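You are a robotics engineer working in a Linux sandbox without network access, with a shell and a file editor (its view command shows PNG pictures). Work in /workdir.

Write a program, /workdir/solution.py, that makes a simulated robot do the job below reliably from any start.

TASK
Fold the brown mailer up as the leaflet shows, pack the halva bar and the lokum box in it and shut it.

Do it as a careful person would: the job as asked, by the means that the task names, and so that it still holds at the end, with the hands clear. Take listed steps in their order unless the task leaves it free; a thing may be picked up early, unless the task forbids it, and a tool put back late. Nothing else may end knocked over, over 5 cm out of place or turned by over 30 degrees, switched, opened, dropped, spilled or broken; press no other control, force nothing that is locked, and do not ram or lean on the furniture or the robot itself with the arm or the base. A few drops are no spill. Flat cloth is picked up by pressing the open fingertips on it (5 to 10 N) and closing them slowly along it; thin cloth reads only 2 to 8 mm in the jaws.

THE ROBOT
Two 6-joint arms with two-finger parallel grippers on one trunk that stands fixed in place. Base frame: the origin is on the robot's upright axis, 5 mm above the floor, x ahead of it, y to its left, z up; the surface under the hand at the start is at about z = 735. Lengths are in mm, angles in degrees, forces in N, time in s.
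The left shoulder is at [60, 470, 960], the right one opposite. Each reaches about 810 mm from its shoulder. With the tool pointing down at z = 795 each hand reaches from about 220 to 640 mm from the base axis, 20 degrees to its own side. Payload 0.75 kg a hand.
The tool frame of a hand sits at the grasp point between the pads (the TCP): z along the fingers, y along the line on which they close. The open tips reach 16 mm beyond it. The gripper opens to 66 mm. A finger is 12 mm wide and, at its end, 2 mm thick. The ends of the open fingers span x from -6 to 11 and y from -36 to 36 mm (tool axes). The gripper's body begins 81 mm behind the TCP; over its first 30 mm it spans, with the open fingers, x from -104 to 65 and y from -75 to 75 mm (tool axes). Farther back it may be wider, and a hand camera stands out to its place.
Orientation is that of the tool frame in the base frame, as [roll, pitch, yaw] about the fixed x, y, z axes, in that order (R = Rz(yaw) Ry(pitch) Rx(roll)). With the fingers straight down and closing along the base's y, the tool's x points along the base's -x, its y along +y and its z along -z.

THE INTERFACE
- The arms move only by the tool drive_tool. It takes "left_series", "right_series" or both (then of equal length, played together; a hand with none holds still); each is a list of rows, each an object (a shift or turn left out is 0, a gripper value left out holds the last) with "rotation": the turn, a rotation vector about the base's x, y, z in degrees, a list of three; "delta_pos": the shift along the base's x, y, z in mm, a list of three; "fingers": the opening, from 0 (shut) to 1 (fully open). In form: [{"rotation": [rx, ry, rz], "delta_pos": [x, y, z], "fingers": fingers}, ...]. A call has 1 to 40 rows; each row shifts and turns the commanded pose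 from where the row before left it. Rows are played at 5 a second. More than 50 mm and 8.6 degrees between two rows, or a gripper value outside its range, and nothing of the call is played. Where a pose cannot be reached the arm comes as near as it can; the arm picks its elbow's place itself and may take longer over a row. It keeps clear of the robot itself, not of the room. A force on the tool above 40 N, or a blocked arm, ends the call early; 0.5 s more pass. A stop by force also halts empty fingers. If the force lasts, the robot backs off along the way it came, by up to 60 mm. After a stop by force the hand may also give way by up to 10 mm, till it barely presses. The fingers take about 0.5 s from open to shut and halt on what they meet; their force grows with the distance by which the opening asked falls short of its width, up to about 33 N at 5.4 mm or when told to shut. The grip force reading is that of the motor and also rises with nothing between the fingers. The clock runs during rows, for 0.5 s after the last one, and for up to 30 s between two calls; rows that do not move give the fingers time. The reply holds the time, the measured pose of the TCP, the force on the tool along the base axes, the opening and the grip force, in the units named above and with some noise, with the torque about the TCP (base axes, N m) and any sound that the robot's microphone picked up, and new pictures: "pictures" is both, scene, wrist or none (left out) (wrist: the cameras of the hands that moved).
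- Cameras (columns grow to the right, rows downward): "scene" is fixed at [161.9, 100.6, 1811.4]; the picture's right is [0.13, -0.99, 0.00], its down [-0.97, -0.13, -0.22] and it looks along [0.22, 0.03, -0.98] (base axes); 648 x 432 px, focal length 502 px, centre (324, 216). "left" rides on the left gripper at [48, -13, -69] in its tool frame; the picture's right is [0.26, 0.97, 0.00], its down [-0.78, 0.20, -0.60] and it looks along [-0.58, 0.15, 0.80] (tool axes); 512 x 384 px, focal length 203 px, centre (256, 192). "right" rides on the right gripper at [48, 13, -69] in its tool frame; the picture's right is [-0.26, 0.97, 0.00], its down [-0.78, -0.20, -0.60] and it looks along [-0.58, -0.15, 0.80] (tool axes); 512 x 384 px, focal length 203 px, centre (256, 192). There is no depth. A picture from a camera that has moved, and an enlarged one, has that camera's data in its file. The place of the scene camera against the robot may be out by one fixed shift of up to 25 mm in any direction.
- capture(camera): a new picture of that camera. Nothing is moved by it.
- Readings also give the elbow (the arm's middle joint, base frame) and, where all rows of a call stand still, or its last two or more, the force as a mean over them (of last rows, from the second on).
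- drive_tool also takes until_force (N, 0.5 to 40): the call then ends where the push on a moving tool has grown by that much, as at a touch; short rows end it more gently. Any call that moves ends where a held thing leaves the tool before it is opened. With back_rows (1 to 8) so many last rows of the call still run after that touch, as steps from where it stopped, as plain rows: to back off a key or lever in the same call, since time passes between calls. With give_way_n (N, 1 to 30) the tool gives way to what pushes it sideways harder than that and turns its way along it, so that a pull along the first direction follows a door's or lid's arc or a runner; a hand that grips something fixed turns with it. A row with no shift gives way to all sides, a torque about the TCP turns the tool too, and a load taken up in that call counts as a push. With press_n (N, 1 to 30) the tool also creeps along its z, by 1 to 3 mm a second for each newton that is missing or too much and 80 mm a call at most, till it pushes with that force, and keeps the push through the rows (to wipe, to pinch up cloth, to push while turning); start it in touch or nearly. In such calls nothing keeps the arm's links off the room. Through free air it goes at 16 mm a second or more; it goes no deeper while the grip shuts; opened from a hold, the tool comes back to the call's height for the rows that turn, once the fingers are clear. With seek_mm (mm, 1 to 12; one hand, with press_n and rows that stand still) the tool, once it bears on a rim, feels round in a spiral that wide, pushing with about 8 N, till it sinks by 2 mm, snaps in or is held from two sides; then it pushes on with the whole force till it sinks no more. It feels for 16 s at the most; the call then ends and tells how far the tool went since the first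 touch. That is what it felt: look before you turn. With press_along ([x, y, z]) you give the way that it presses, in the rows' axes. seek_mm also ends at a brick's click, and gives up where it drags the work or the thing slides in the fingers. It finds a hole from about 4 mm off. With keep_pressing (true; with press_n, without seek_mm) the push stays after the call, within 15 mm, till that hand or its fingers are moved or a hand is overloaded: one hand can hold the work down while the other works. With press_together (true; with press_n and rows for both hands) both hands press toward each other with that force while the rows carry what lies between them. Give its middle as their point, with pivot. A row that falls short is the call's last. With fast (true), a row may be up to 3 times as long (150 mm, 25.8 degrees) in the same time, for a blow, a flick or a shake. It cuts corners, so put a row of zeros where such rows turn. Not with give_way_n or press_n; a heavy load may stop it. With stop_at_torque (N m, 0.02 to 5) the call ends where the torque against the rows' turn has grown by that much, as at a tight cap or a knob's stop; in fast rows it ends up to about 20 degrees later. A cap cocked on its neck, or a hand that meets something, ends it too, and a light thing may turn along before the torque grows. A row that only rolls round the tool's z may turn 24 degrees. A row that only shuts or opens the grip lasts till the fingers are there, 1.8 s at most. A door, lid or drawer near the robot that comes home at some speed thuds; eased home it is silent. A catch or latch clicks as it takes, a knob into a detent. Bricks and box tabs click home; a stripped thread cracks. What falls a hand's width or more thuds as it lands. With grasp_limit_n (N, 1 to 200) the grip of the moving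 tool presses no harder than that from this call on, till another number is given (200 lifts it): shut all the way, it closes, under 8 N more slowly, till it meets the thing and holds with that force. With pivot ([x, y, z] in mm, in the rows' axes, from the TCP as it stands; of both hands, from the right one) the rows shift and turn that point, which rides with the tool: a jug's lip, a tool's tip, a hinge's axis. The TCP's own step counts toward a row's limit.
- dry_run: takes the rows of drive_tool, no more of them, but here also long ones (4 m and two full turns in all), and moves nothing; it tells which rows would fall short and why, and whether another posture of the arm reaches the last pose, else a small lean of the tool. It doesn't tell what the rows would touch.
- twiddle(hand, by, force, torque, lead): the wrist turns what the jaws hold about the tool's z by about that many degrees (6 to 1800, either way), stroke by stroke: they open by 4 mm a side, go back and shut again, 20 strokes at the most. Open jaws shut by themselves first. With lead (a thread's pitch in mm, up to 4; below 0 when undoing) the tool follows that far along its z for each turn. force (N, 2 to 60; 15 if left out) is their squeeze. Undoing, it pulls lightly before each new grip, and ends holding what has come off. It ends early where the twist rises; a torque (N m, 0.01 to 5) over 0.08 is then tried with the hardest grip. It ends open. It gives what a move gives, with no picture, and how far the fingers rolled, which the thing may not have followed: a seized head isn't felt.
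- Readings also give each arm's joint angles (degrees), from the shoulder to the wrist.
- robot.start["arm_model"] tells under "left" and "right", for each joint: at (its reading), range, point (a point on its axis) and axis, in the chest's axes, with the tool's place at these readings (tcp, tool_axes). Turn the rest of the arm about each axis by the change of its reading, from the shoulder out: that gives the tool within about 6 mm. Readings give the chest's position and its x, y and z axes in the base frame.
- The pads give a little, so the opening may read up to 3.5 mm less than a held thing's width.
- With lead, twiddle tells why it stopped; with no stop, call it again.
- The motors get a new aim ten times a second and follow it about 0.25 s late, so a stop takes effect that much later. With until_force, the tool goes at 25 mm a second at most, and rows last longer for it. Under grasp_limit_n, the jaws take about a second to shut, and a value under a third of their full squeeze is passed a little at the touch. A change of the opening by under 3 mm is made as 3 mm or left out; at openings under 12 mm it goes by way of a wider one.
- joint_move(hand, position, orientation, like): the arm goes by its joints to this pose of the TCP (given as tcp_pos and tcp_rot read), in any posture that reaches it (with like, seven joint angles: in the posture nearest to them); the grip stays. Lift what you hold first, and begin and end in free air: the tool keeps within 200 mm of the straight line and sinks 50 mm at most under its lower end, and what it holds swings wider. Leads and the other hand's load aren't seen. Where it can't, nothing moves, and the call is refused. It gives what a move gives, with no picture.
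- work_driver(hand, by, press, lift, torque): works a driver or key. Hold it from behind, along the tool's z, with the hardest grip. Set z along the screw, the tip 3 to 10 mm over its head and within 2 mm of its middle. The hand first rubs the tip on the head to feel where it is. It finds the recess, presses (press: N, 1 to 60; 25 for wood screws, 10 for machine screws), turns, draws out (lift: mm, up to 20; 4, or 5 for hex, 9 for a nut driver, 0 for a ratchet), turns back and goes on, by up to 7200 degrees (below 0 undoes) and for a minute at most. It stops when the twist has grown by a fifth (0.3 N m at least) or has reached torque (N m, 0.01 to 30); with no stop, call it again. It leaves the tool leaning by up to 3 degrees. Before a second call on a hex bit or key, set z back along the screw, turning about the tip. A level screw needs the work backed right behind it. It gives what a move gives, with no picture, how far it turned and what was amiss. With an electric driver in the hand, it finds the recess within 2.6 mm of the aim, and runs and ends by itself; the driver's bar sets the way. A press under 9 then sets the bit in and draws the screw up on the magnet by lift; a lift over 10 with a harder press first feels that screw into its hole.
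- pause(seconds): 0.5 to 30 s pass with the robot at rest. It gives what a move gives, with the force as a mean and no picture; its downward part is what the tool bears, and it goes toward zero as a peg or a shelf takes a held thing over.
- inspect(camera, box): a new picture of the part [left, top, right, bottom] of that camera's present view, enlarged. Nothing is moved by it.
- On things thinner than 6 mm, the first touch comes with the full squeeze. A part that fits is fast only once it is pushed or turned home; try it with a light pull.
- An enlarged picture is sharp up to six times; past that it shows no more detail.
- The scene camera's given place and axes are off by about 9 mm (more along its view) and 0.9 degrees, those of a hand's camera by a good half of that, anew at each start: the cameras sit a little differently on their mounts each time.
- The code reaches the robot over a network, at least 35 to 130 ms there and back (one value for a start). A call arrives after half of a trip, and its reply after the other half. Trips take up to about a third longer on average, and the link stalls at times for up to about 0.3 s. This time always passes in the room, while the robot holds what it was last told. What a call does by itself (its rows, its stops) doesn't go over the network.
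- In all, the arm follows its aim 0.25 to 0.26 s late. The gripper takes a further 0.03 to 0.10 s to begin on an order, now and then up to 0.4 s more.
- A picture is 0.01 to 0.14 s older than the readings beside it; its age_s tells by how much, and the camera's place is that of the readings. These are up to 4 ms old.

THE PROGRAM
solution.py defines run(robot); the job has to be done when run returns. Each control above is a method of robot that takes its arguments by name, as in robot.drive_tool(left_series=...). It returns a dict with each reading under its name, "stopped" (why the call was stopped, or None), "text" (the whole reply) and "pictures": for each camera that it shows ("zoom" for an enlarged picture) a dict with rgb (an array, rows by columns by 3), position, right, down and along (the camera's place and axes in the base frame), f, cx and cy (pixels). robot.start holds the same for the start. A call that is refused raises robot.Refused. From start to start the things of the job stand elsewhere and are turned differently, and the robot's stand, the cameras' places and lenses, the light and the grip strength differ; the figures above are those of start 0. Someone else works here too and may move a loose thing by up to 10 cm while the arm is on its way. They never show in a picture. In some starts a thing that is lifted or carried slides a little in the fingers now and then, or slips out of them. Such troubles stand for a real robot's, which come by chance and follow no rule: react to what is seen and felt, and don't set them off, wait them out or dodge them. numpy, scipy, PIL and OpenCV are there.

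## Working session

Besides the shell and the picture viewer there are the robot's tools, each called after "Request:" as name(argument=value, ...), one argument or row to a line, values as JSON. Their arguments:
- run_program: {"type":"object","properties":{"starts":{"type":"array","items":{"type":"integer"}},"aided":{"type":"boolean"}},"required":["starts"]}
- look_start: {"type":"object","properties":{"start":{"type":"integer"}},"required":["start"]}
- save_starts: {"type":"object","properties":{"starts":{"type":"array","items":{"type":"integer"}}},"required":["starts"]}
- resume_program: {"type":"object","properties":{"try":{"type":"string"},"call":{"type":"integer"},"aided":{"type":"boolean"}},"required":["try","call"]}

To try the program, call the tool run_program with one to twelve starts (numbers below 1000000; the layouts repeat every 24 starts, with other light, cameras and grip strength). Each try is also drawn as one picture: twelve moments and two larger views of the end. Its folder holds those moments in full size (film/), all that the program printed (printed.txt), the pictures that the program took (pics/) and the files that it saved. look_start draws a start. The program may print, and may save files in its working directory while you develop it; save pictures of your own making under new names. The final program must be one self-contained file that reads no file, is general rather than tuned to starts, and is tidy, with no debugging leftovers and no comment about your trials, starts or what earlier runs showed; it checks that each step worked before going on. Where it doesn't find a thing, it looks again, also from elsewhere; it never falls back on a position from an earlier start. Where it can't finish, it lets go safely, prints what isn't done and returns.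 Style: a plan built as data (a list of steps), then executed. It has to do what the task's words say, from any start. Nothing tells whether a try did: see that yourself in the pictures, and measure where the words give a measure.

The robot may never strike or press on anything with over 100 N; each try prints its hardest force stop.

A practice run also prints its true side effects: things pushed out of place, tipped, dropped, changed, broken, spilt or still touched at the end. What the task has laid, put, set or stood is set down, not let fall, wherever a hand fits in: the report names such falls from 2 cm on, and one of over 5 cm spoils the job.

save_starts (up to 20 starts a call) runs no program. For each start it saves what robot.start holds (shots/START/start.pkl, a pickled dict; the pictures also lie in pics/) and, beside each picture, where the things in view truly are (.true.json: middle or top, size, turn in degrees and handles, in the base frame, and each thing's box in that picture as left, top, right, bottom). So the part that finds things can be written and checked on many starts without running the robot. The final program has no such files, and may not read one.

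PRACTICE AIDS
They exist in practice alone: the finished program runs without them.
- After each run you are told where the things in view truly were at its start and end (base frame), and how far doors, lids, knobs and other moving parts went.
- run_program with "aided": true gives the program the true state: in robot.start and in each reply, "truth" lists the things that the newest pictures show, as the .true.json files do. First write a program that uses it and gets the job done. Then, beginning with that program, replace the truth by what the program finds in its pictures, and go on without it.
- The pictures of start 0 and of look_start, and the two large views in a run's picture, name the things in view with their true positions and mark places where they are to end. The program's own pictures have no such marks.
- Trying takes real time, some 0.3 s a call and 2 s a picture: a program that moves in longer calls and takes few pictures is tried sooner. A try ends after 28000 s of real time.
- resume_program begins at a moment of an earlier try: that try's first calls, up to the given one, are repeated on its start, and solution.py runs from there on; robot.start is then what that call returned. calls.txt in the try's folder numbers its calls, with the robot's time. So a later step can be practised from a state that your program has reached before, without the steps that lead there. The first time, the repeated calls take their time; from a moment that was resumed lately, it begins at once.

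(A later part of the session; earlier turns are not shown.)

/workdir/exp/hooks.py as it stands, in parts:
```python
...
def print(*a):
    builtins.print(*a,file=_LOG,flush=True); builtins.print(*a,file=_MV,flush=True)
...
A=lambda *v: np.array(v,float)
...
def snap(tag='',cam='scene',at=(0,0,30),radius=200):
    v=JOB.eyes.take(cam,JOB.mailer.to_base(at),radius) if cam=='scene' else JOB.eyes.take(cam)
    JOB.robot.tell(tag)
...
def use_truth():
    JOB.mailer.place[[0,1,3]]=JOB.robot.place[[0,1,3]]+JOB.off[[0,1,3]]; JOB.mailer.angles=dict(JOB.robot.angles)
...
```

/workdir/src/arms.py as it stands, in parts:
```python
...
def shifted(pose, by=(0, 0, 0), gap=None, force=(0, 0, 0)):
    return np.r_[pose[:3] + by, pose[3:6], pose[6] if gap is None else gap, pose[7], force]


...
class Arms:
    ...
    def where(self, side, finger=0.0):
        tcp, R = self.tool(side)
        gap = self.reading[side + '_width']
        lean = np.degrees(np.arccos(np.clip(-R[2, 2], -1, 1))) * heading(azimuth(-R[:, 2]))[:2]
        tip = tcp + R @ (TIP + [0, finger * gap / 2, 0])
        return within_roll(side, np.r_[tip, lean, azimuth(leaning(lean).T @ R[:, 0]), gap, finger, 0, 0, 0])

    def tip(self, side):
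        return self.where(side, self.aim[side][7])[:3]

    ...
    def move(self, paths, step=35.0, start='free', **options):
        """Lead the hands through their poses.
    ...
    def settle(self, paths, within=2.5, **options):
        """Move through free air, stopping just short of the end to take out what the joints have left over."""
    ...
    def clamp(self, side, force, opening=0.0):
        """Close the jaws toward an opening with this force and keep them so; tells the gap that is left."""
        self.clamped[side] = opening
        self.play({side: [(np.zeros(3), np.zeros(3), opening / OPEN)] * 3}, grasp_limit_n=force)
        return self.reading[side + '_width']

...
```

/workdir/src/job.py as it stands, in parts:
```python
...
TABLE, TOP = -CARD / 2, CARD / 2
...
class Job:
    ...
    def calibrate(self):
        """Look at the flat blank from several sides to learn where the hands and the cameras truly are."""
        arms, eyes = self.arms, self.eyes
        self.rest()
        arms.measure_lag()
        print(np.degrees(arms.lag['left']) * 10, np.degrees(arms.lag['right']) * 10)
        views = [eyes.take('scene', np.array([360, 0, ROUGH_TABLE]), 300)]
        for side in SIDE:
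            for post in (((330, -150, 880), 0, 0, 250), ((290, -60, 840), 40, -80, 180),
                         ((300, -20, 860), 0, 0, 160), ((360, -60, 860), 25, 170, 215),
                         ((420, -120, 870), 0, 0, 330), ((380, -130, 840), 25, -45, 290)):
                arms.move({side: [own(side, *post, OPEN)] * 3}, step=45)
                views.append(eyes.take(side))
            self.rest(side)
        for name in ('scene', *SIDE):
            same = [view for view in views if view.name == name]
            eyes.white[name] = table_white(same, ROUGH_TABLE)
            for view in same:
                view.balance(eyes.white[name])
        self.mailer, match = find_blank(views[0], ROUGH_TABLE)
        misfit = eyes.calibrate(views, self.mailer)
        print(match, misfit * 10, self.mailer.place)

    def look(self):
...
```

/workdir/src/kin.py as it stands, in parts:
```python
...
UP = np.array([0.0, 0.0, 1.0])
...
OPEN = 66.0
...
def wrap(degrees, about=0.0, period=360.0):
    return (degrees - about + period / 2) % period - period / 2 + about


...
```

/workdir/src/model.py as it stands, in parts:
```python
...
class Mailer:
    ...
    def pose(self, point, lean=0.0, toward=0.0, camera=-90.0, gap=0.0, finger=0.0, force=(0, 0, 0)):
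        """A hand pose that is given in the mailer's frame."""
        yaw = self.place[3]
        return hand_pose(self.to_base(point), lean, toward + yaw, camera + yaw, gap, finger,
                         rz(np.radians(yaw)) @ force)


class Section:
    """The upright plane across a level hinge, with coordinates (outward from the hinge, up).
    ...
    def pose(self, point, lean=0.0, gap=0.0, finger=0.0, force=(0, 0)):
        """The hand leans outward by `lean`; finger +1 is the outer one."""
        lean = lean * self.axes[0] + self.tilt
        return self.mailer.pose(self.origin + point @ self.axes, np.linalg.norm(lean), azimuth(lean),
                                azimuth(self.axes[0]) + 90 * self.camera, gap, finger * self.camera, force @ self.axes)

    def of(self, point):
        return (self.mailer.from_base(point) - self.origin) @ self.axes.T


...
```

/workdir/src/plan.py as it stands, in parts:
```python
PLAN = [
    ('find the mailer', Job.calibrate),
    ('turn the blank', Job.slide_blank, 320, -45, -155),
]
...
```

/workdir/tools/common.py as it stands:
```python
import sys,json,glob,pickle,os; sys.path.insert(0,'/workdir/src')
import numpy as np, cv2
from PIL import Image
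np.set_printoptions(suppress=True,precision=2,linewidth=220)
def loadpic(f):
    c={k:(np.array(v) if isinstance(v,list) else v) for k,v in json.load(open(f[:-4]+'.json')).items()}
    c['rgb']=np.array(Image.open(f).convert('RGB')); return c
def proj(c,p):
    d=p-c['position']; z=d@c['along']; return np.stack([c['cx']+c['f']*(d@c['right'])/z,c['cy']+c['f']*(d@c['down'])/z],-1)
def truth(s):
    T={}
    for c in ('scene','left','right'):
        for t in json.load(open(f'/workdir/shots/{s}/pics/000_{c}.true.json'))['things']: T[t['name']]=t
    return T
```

```bash
cd /workdir && cat exp/hooks.py exp/x.py tools/build.py tools/last.sh tools/geo.py
```

```text
import pickle,builtins,traceback,time,base64,zlib
_LOG=open('out.txt','w'); _MV=open('moves.txt','w')
def print(*a):
    builtins.print(*a,file=_LOG,flush=True); builtins.print(*a,file=_MV,flush=True)
np.set_printoptions(suppress=True,precision=1,linewidth=200)
A=lambda *v: np.array(v,float)
def short(n): return ''.join(w[0].upper() if w in SIDE else w[0] if (w in('front','back') and 'ear' in n) else w[:2].capitalize() if ' ' in n else w for w in n.split())
def true_name(n):
    n=n.replace('brown mailer ','')
    for a,b in ((' wall top',' top'),(' wall',''),('lid wing','wing'),('tuck flap','flap')): n=n.replace(a,b)
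    return n
class Proxy:
    def __init__(s,robot,n=0):
        s._r=robot; s.n=n; s.start=robot.start; s.Refused=robot.Refused; s.angles={}; s.place=None; s.tilt=0; s.things={}; s.pics=[]; s.log=[]; s.note(robot.start)
    def note(s,r):
        for t in r.get('truth',[]) if r.get('pictures') else []:
            s.things[t['name']]=t
            if 'now' in t: s.angles[true_name(t['name'])]=t['now']
            if t['name']=='brown mailer': s.place=np.r_[t['centre'],t['yaw']]; s.tilt=t['tilt']
    def __getattr__(s,name):
        f=getattr(s._r,name)
        def call(**kw):
            s.n+=1; r=f(**kw); s.note(r)
            if name=='drive_tool':
                s.log.append((s.n,kw,{k:v for k,v in r.items() if k not in('pictures','truth')}))
                ex=[l[:230] for l in r['text'].split('\n') if not l.startswith(('time_s','left_','right_','chest','stops so far','left joints','right joints'))]
                if ex: builtins.print('   !',s.n,ex,file=_MV,flush=True)
                ex=[l for l in ex if not any(k in l for k in('pressed','keeps pressing','pushes with'))]
                if ex: builtins.print('   !',s.n,ex,file=_LOG,flush=True)
            return r
        return call
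    def tell(s,tag=''):
        if s.place is not None: print(s.n,'  TRUE',tag,s.place,f'tilt{s.tilt}' if s.tilt else '',' '.join(f'{short(k)}={s.angles[k]:.0f}' for k in PANELS if abs(s.angles.get(k,0))>.4))
_move=Arms.move
def move(s,paths,*a,**kw):
    try: _move(s,paths,*a,**kw)
    finally: builtins.print(s.robot.n,'P' if 'press_n' in kw else ' ',*[f"{h[0]} {JOB.mailer.from_base(s.tip(h)) if JOB.mailer else s.tip(h)} e{(s.tip(h)-s.aim[h][:3])@_R()} F{s.force(h)@_R()} w{s.reading[h+'_width']}" for h in paths],file=_MV,flush=True)
def _R(): return rz(np.radians(JOB.mailer.place[3])) if JOB.mailer else np.eye(3)
Arms.move=move
def snap(tag='',cam='scene',at=(0,0,30),radius=200):
    v=JOB.eyes.take(cam,JOB.mailer.to_base(at),radius) if cam=='scene' else JOB.eyes.take(cam)
    JOB.robot.tell(tag)
def here(h,tag=''):
    a=JOB.arms; w=a.where(h,a.aim[h][7]); print('    ',tag,h[0],JOB.mailer.from_base(w[:3]),'e',(w-a.aim[h])[:3]@_R(),(w-a.aim[h])[3:5]@_R()[:2,:2],'F',a.force(h)@_R(),'w',w[6])
def use_truth():
    JOB.mailer.place[[0,1,3]]=JOB.robot.place[[0,1,3]]+JOB.off[[0,1,3]]; JOB.mailer.angles=dict(JOB.robot.angles)
def state(job):
    return dict(arms={k:v for k,v in vars(job.arms).items() if k not in('robot','reading')},error=job.eyes.error,white=job.eyes.white,mailer=job.mailer and (job.mailer.place,job.mailer.angles),
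        extra={k:v for k,v in vars(job).items() if k not in('robot','arms','eyes','mailer')},n=job.robot.n,angles=job.robot.angles)
def run(robot):
    global JOB
    st=pickle.loads(zlib.decompress(base64.b64decode(STATE))) if STATE else None
    robot=Proxy(robot,st['n'] if st else 0); JOB=job=Job(robot); states={}
    if st:
        vars(job.arms).update(st['arms']); job.eyes.error=st['error']; job.eyes.white=st['white']; job.mailer=Mailer(*st['mailer']); vars(job).update(st['extra'])
        robot.angles={**st['angles'],**robot.angles}
    for k,(name,step,*args) in list(enumerate(PLAN))[FIRST:LAST]:
        print(f'== {k} {name} (call {robot.n}, {job.arms.reading.get("time_s")} s)')
        try: step(job,*args)
        except Exception as e:
            print('FAILED',repr(e) if isinstance(e,Trouble) else traceback.format_exc()[-900:])
            if job.mailer: snap('fail')
            break
        states[k+1]=pickle.dumps(state(job)); pickle.dump(states,open('states.pkl','wb'))
    pickle.dump(robot.log,open('log.pkl','wb'))
    print('end',robot.n,job.arms.reading.get('time_s'))
def hold(job,h,pose,force=22):
    arms=job.arms
    arms.settle({h:[shifted(pose,90*UP),shifted(pose,4*UP)]}); arms.move({h:[pose,shifted(pose,force=-force*UP)]},start='onward'); here(h,'hold')
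def unhold(job,h):
    arms=job.arms; p=arms.aim[h]
    arms.move({h:[shifted(p),shifted(p,10*UP),shifted(p,90*UP)]},start='onward')
def pinch_lift(job,h,S,L,lean=55,grip=10,press=20,tries=0):
    arms=job.arms
    arms.settle({h:[S.pose(A(L+5,90),6,OPEN,1),S.pose(A(L+5,TABLE+5),6,OPEN,1)]})
    arms.move({h:[S.pose(A(L+5,TABLE),6,OPEN,1,(0,-2)),S.pose(A(L-5,TABLE),6,OPEN,1,(-2,-2))]},start='onward'); here(h,'edge')
    at=S.of(arms.tip(h))
    arms.move({h:[S.pose(at,6,OPEN,1,(-1,-press))]},start='onward'); zo=S.of(arms.tip(h))[1]; here(h,'outer')
    at=S.of(arms.where(h,-S.camera)[:3]); at[1]=TOP
    arms.aim[h]=S.pose(at+A(0,3.9),6,OPEN,-1,(0,-press))
    for l in (1,):
        arms.move({h:[S.pose(at+A(0,max(0,l-2.6)*1.15),l,OPEN,-1,(0,-press))]},start='onward',step=12); zi=S.of(arms.tip(h))[1]
        print(l,S.of(arms.where(h,S.camera)[:3])*10,S.of(arms.tip(h))*10,arms.force(h)@_R(),np.array(arms.reading[h+'_ft_torque'])@_R()*100)
    both=np.degrees((zi-zo)/OPEN); print('both',both)
    at=S.of(arms.where(h,0)[:3]); at[1]=(zi+zo)/2
    arms.aim[h]=S.pose(at,both,OPEN,0,(0,-press))
    arms.move({h:[arms.aim[h]]*2},start='onward',step=12); print(S.of(arms.where(h,S.camera)[:3])*10,S.of(arms.where(h,-S.camera)[:3])*10)
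    gap=arms.clamp(h,grip,L-8); print(gap,S.of(arms.where(h,S.camera)[:3])*10,S.of(arms.where(h,-S.camera)[:3])*10)
    at=S.of(arms.where(h,-S.camera)[:3])
    arms.aim[h]=S.pose(at,both,gap,-1,(0,-press))
    arms.move({h:[S.pose(at+A(0,2*np.sin(np.radians(-l))),l,gap+l*l*at[0]/5000,-1,(0,-press)) for l in (*(both-A(0,.5,1,1.5,2,3,5)),*np.linspace(-8,-lean,4))]},start='onward'); here(h,'up'); snap('up',h); held=arms.reading[h+'_finger_force']>4; print(arms.reading[h+'_finger_force'])
    arms.move({h:shifted(arms.aim[h],force=-12*UP)},start='onward')
    arms.clamped.clear()
    arms.move({h:[S.pose(at+A(0,2),-lean,OPEN,-1,(0,-6)),S.pose(at+A(0,2),-lean,OPEN,-1),S.pose(at+A(-5,30),-lean,OPEN,-1),S.pose(at+A(0,90),-20,OPEN,-1)]},start='onward'); snap('free',h)
    if not held and tries: use_truth(); pinch_lift(job,h,S,L,lean,grip,press,tries-1)
def lift(job):
    job.look(); job.off=job.mailer.place-job.robot.place; job.off[3]=wrap(job.off[3]); print(job.off)
    pinch_lift(job,'right',Section(job.mailer,'front',1,28),61,42)
def front(job):
    snap('','right'); use_truth(); arms,m=job.arms,job.mailer; h='left'
    if m['front']<6: raise Trouble('flat')
    hold(job,'right',m.pose((15,36,TOP),36,80,-30))
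    S=Section(m,'front',1,-22,-8)
    def P(t,k=1):
        lean=np.interp(t,(20,150),(40,25)); a=max(t,90-lean)
        return S.pose(polar(61,t)+polar(1.5,t-90)-polar(12,a),lean,30,1,k*polar(crease(190,t)/50,a+95))
    arms.settle({h:[S.pose(A(72,70),40,30,1),S.pose(A(72,6),40,30,1)]})
    a=max(m['front'],9); x=61*np.cos(np.radians(a))-min(12,61*np.sin(np.radians(a))*.84)
    arms.move({h:[S.pose(A(x,5),40,30,1)]},start='onward',step=12); here(h); snap('under',h)
    arms.move({h:[P(a+5),P(45),P(60),P(80),P(100)]},start='onward',step=12); here(h); snap('100',h)
    arms.move({h:[P(120),P(138),P(153)]},start='onward',step=12); here(h); snap('153',h)
    arms.move({h:[P(t,max(0,(t-85)/68)) for t in (135,115,95,70)]+[S.pose(A(40,100),20,30,1)]},start='onward',step=12); snap('free',h)
    here('right'); unhold(job,'right')
def carry(job,h,x,y,yaw):
    use_truth(); arms,m=job.arms,job.mailer; a=m['front']
    def P(m,r,g): return Section(m,'front',1,-30).pose(polar(r,a),90-a,g)
    arms.settle({h:[P(m,120,30),P(m,40,30)]}); arms.aim[h][6]=arms.clamp(h,25); here(h,'grip')
    way=A(x,y,m.place[2],yaw)-m.place
    arms.move({h:[P(Mailer(m.place+k*way),40,3) for k in np.linspace(0,1,5)]},start='onward',step=20)
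    m.place+=way; arms.release(h,30); arms.move({h:P(m,120,30)},start='onward'); snap('carried',h)
def flap(job):
    use_truth(); pinch_lift(job,'right',Section(job.mailer,'flap',-1,-30),55,52)
def back(job):
    snap('','right'); use_truth(); arms,m=job.arms,job.mailer; h='right'; r=25
    hold(job,'left',m.pose((-148,-25,TOP),30,-140,0),24)
    S=Section(m,'flap',-1,-30)
    arms.settle({h:[S.pose(A(70,90),54,30),S.pose(polar(80,36),54,30),S.pose(polar(r,36),54,30)]})
    gap=arms.clamp(h,33); here(h,'grip'); arms.aim[h][6]=gap
    S=Section(m,'back',-1,-30)
    def P(t,d,b=30,k=1): return S.pose(polar(61,t)+polar(114.5,t+d)+polar(r,t+d+b),90-t-d-b,3,0,k*polar(crease(190,t)/130,t+90))
    arms.move({h:[P(t,min(10,t/4),26) for t in (10,20,35,50,65,80,90)]},start='onward'); here(h); snap('raised',h)
    arms.move({h:[P(75,7,26,.7),P(60,3,26,.3),P(46,0,26,0)]},start='onward'); here(h)
    arms.release(h,30); arms.move({h:shifted(arms.aim[h],55*UP)}); snap('free',h)
def over(job):
    use_truth(); arms,m=job.arms,job.mailer; h='right'
    S=Section(m,'back',-1,-70)
    def P(t,k=1,r=52): return S.pose(polar(r,t)+polar(4,t-90),np.interp(t,(60,90,150),(70,55,15)),0,0,k*polar(crease(190,t)/r,t+105))
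    arms.move({h:[S.pose(A(230,200),50),S.pose(A(200,80),72),S.pose(A(90,72),74),S.pose(A(40,70),74,0,0,(-1,1))]}); here(h); snap('under',h)
    arms.move({h:[P(80,.7,58),P(100),P(120)]},start='onward',step=12); here(h); snap('120',h)
    arms.move({h:[P(138),P(152)]},start='onward',step=12); here(h); snap('152',h); here('left')
    arms.move({h:[P(t,max(0,(t-85)/68)) for t in (135,115,95,70)]+[S.pose(A(100,100),60)]},start='onward',step=12); snap('free',h)
    unhold(job,'left'); job.rest(); snap('done')
def lift2(job):
    snap('','right'); use_truth(); pinch_lift(job,'right',Section(job.mailer,'front',1,28),61,45)
PLAN+=[('lift',lift),('lift2',lift2),('front',front),('carry',carry,'left',300,-70,-145),('flap',flap),('back',back),('over',over)]
"""build.py [first[:last]] [run folder to resume from] [extra file] ; 'final' builds the plain program"""
import sys,pickle,base64,zlib,glob,os
a=sys.argv[1:]
src=''.join(open(f'/workdir/src/{m}.py').read() for m in('kin','model','arms','see','track','job','plan') if os.path.exists(f'/workdir/src/{m}.py'))
if a[:1]!=['final']:
    rng=(a[0] if a else '0').split(':'); first=int(rng[0]); last=int(rng[1]) if len(rng)>1 else None
    st=''
    src+=open('/workdir/exp/hooks.py').read()
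    for x in a[1:]:
        if x.endswith('.py'): src+=open(x).read()
        else:
            d=glob.glob(f'/workdir/runs/{x}*')[0]; S=pickle.load(open(d+'/states.pkl','rb')); b=S[max(k for k in S if k<=first)]; st=base64.b64encode(zlib.compress(b)).decode(); print('resume',os.path.basename(d),'call',pickle.loads(b)['n'])
    src+=f'\nFIRST,LAST,STATE={first},{last},{st!r}\n'
compile(src,'solution.py','exec'); open('/workdir/solution.py','w').write(src)
#!/bin/bash
# last.sh [cols] [scale] [n] : print + montage of the last run's pictures
N=$(ls /workdir/runs | tail -1 | cut -d_ -f1)
for R in /workdir/runs/${N}_*; do echo $R; cat $R/out.txt; done
python3 /workdir/tools/mont.py /workdir/view/a.png ${1:-4} ${2:-0.6} $(for R in /workdir/runs/${N}_*; do ls $R/pics/*.png | grep -v /000_ | sort -V | tail -${3:-12}; done)
from common import *
for m in('kin','model','arms','see'): exec(open(f'/workdir/src/{m}.py').read())
from scipy.spatial import ConvexHull
A=lambda *v: np.array(v,float)
def box(x,y,z): return [(a,b,c) for a in x for b in y for c in z]
def parts(side,gap):
    P={}
    for s,n in((1,'f+'),(-1,'f-')):
        g=gap/2; P[n]=box((-2,8.5),(s*g,s*(g+3)),(16,))+box((-24,22),(s*g,s*(g+28)),(-50,))+box((-20,20),(s*g,s*(g+28)),(-81,))
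    P['rail']=box((-20,20),(-75,75),(-81,-108)); P['body']=box((-32,32),(-38,38),(-100,-225))
    P['cam']=box((20,65),(13*SIDE[side]-16,13*SIDE[side]+16),(-68,-100)); P['cube']=box((-128,-78),(-23,23),(-98,-145)); P['arm']=box((-90,-30),(-12,12),(-125,-150))
    return {k:np.array(v,float) for k,v in P.items()}
def hulls(side,pose):
    t,R=tool_frame(pose); return {k:v@R.T+t for k,v in parts(side,pose[6]).items()}
GRID={}
for n,(_,_,_,o) in PANELS.items():
    o=np.array(o,np.float32); g=[(x,y,0) for x in np.arange(o[:,0].min(),o[:,0].max(),4) for y in np.arange(o[:,1].min(),o[:,1].max(),4) if cv2.pointPolygonTest(o,(float(x),float(y)),False)>=0]
    for a,b in zip(o,np.roll(o,-1,0)): g+=[(*p,0) for p in np.linspace(a,b,2+int(np.linalg.norm(b-a)/2))]
    GRID[n]=np.array(g)
LIM=np.array([[-175,175],[-104,70],[2,178],[-175,175],[-105,126],[-175,175]])
LIKE={h:np.radians([40,20,100,0,50,30]) for h in SIDE}
def check(side,pose,m,other=None,near=5,tag=''):
    q=inverse(side,*tool_frame(pose),LIKE[side]); LIKE[side]=q; out=[]; H=hulls(side,pose); Rs,ts=m.frames()
    for k,v in H.items():
        eq=ConvexHull(v).equations
        if v[:,2].min()-m.place[2]<near+2 and k[0]!='f': out.append(f'{k}/table {v[:,2].min()-m.place[2]-1.5:.0f}')
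        for n,R,t in zip(PANELS,Rs,ts):
            d=((GRID[n]@R.T+t)@eq[:,:3].T+eq[:,3]).max(1).min()-1.5
            if d<near: out.append(f'{k}/{n} {d:.0f}')
        if other is not None:
            for k2,v2 in hulls(OTHER[side],other).items():
                e2=ConvexHull(v2).equations; d=max((v2@eq[:,:3].T+eq[:,3]).min(0).max(),(v@e2[:,:3].T+e2[:,3]).min(0).max())
                if d<25: out.append(f'{k}/OTHER {k2} {d:.0f}')
    d=np.degrees(q); t,R=tool_frame(pose); bad=(d<LIM[:,0]+6)|(d>LIM[:,1]-6); bad[4]|=abs(d[4])<12
    print(tag,side[0],'q',d.round().astype(int).tolist(),'LIMIT' if bad.any() else '',f'str{stretch(side,pose):.0f} minX{min(v[:,0].min() for v in H.values()):.0f}','; '.join(out))
def run_state(run):
    d=glob.glob(f'/workdir/runs/{run}*')[0]; S=pickle.load(open(d+'/states.pkl','rb')); return d,pickle.loads(S[max(S)])
if __name__=='__main__':
    d,st=run_state('025'); r=pickle.load(open(d+'/log.pkl','rb'))[-1][2]
    class Rb: start=r
    arms=Arms(Rb); arms.zero=st['arms']['zero']; E=Eyes.__new__(Eyes); E.arms=arms; E.error=st['error']
    v=View('scene',loadpic(d+'/pics/134_zoom.png'),r); E.given=(v.position,v.axes); E.locate(v)
    img=cv2.resize((255*(v.rgb/255.)**.6).astype(np.uint8),None,fx=3,fy=3,interpolation=cv2.INTER_CUBIC)
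    for k,p in hulls('left',arms.where('left')).items(): cv2.polylines(img,[cv2.convexHull((v.project(p)*3+1).astype(np.int32))],True,(255,0,0),1)
    Image.fromarray(img[150:850,400:1300]).save('view/a.png')
```

View /workdir/start0/pics/000_scene.png

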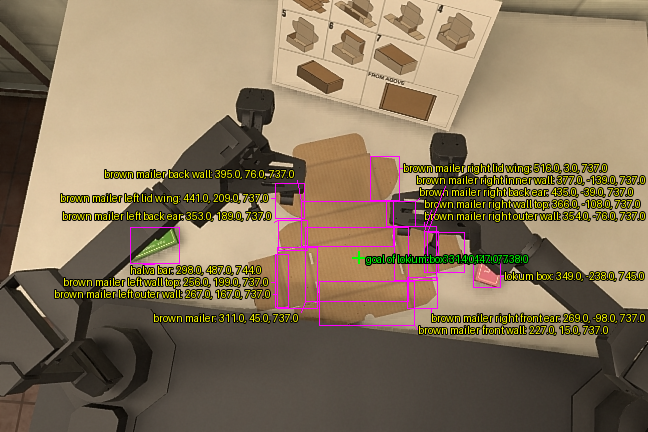

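```bash
cd /workdir && ls runs view shots/0 shots/0/pics; cat runs/035*/out.txt; cat exp/y.py; ls runs/035*/pics | head -30; cat tools/common.py tools/mont.py
```

```text
runs:
003_start5
004_start16
005_start16
006_start16
007_start16
008_start16
009_start16
010_start16
011_start16
012_start16
013_start0
013_start16
013_start3
014_start16
015_start16
016_start16
017_start16
018_start16
019_start16
020_start16
021_start16
022_start16
023_start16
024_start16
025_start16
026_start22
027_start22
028_start22
029_start22
030_start22
031_start22
032_start22
033_start22
034_start22
035_start22

shots/0:
pics
start.pkl

shots/0/pics:
000_left.json
000_left.png
000_left.true.json
000_right.json
000_right.png
000_right.true.json
000_scene.json
000_scene.png
000_scene.true.json

view:
a.png
b.png
== 2 probe (call 46, 91.5 s)
     edge r [  28.  -115.1   -2.5] e [ 0.  -0.1 -1. ] [0.  0.1] F [ -7.7 -11.6  -2.2] w 65.9
     down r [  27.8 -114.8   -2.6] e [-0.2  0.3 -0.1] [ 0.4 -0.2] F [-10.3 -13.4  24.2] w 65.7
     shut r [  27.8 -114.3   -2.7] e [-0.2  0.7 -0.2] [ 0.4 -0.1] F [ -8.1 -12.3  24.1] w 65.0
inner [-9.6  0.4]
[251.9 173.7]
2 65.0 16.1 [-9.6  0.6] [55.3 -1. ] [-6.5 -7.9 25.7] [1.5, 0.0, 0.0] [ 327.  -55.  743. -153.]
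0 64.9 16.1 [-9.6  0.6] [55.3  0.9] [-6.3 -6.4 25.2] [3.3, 0.0, 0.0] [ 327.  -55.  743. -153.]
-3 64.7 15.7 [-9.7  0.6] [54.9  3.9] [-6.5 -7.8 24.9] [6.3, 0.0, 0.0] [ 327.  -55.  743. -153.]
-6 64.7 17.4 [-9.8  0.6] [54.6  7.4] [-5.2 -7.  24.3] [9.5, 0.0, 0.0] [ 327.  -55.  743. -153.]
-9 64.5 17.1 [-9.7  0.7] [54.  10.7] [-5.5 -7.3 23.6] [12.7, 0.0, 0.0] [ 327.  -55.  743. -153.]
-12 64.4 16.5 [-9.6  0.8] [53.5 13.6] [-7.4 -6.5 25.6] [15.4, 0.0, 0.0] [ 327.  -55.  743. -153.]
-15 64.2 16.0 [-9.5  1. ] [52.6 17.3] [-6.5 -6.5 25.2] [18.9, 0.0, 0.0] [ 327.  -55.  743. -153.]
-18 48.4 0.2 [-5.8  0.5] [40.3 15. ] [-0.6 -3.2 20.3] [4.6, -0.0, 0.0] [ 328.  -57.  743. -153.]
end 69 116.2
def probe(job):
    job.look(); arms=job.arms; h='right'; S=Section(job.mailer,'front',1,28); L=61; press=30
    arms.settle({h:[S.pose(A(L+5,90),6,OPEN,1),S.pose(A(L+5,TABLE+5),6,OPEN,1)]})
    arms.move({h:[S.pose(A(L+5,TABLE),6,OPEN,1,(0,-2)),S.pose(A(L-5,TABLE),6,OPEN,1,(-2,-2))]},start='onward'); here(h,'edge')
    arms.move({h:[S.pose(S.of(arms.tip(h)),2.6,OPEN,1,(0,-press))]},start='onward'); here(h,'down')
    gap=arms.clamp(h,18,50); here(h,'shut')
    at=S.of(arms.where(h,-S.camera)[:3]); print('inner',at)
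    arms.aim[h]=S.pose(at,2.6,gap,-1,(0,-press))
    v=job.eyes.take(h); c=v.project(arms.where(h,0)[:3]); print(c)
    for l in (2,0,-3,-6,-9,-12,-15,-18,-22,-26,-30,-35,-40):
        arms.move({h:S.pose(at+A(0,2*np.sin(np.radians(-l))),l,gap+l*l*at[0]/5000,-1,(0,-press))},start='onward',step=12)
        job.robot.inspect(camera=h,box=np.r_[c-(100,75),c+(100,75)].astype(int).tolist())
        print(l,arms.reading[h+'_width'],arms.reading[h+'_finger_force'],S.of(arms.where(h,-1)[:3]),S.of(arms.where(h,1)[:3]),arms.force(h)@_R(),[job.robot.angles.get(k) for k in('front','left front ear','right front ear')],job.robot.place)
        if arms.reading[h+'_finger_force']<2: break
PLAN+=[('probe',probe)]
061_zoom.json
061_zoom.png
062_scene.json
062_scene.png
063_zoom.json
063_zoom.png
071_right.json
071_right.png
073_zoom.json
073_zoom.png
075_zoom.json
075_zoom.png
077_zoom.json
077_zoom.png
079_zoom.json
079_zoom.png
081_zoom.json
081_zoom.png
084_zoom.json
084_zoom.png
086_zoom.json
086_zoom.png
088_zoom.json
088_zoom.png
import sys,json,glob,pickle,os; sys.path.insert(0,'/workdir/src')
import numpy as np, cv2
from PIL import Image
np.set_printoptions(suppress=True,precision=2,linewidth=220)
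def loadpic(f):
    c={k:(np.array(v) if isinstance(v,list) else v) for k,v in json.load(open(f[:-4]+'.json')).items()}
    c['rgb']=np.array(Image.open(f).convert('RGB')); return c
def proj(c,p):
    d=p-c['position']; z=d@c['along']; return np.stack([c['cx']+c['f']*(d@c['right'])/z,c['cy']+c['f']*(d@c['down'])/z],-1)
def truth(s):
    T={}
    for c in ('scene','left','right'):
        for t in json.load(open(f'/workdir/shots/{s}/pics/000_{c}.true.json'))['things']: T[t['name']]=t
    return T
import sys
from PIL import Image, ImageDraw
def mont(files, out, cols=3, scale=1.0, labels=None):
    ims=[Image.open(f).convert('RGB') for f in files]
    w=max(i.width for i in ims); h=max(i.height for i in ims)
    w2=int(w*scale);h2=int(h*scale)
    rows=(len(ims)+cols-1)//cols
    M=Image.new('RGB',(w2*cols,h2*rows))
    for k,i in enumerate(ims):
        i=i.resize((int(i.width*scale),int(i.height*scale)),Image.LANCZOS)
        ImageDraw.Draw(i).text((3,3),labels[k] if labels else '/'.join(files[k].split('/')[-3:]),fill=(255,255,0))
        M.paste(i,((k%cols)*w2,(k//cols)*h2))
    M.save(out)
if __name__=='__main__':
    mont(sys.argv[4:],sys.argv[1],int(sys.argv[2]),float(sys.argv[3]))
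```

```bash
cd /workdir && cat > exp/y.py <<'EOF'
def pinch(job,h,S,L,lean=50,grip=14,press=24):
    arms=job.arms
    arms.settle({h:[S.pose(A(L+5,90),6,OPEN,1),S.pose(A(L+5,TABLE+5),6,OPEN,1)]})
    arms.move({h:[S.pose(A(L+5,TABLE),6,OPEN,1,(0,-2)),S.pose(A(L-4,TABLE),6,OPEN,1,(-2,-2))]},start='onward')
    arms.move({h:[S.pose(S.of(arms.tip(h)),2.6,OPEN,1,(0,-press))]},start='onward')
    gap=arms.clamp(h,grip,L-11)
    at=S.of(arms.where(h,-S.camera)[:3]); out=[gap]
    arms.aim[h]=S.pose(at,2.6,gap,-1,(0,-press))
    for ls in ((2,1,0,-1,-3,-6),(-12,),(-18,),(-25,),(-32,),(-40,),(-lean,)):
        arms.move({h:[S.pose(at+A(0,2*np.sin(np.radians(-l))),l,gap+l*l*at[0]/5000,-1,(0,-press)) for l in ls]},start='onward',step=12); l=ls[-1]
        out.append(arms.reading[h+'_width'])
        if arms.reading[h+'_finger_force']<3: break
    print('to',l,out)
    arms.move({h:shifted(arms.aim[h],force=-12*UP)},start='onward')
    arms.clamped.clear()
    arms.move({h:[S.pose(at+A(0,2),l,OPEN,-1,(0,-6)),S.pose(at+A(0,2),l,OPEN,-1),S.pose(at+A(-5,30),l,OPEN,-1),S.pose(at+A(0,90),-10,OPEN,-1)]},start='onward'); snap('free',h)
def probe(job):
    job.look(); job.off=job.mailer.place-job.robot.place; job.off[3]=wrap(job.off[3])
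    for k in range(4):
        pinch(job,'right',Section(job.mailer,'front',1,28),61); use_truth()
        if job.mailer['front']>20: break
PLAN+=[('probe',probe)]
EOF
sed -i '/print(np.degrees(arms.lag/d' src/job.py; sed -i 's/print(match, misfit \* 10, self.mailer.place)/print(round(match, 2), misfit.max() * 10)/' src/job.py; python3 tools/build.py 0 exp/y.py
```

```text
(no output)
```

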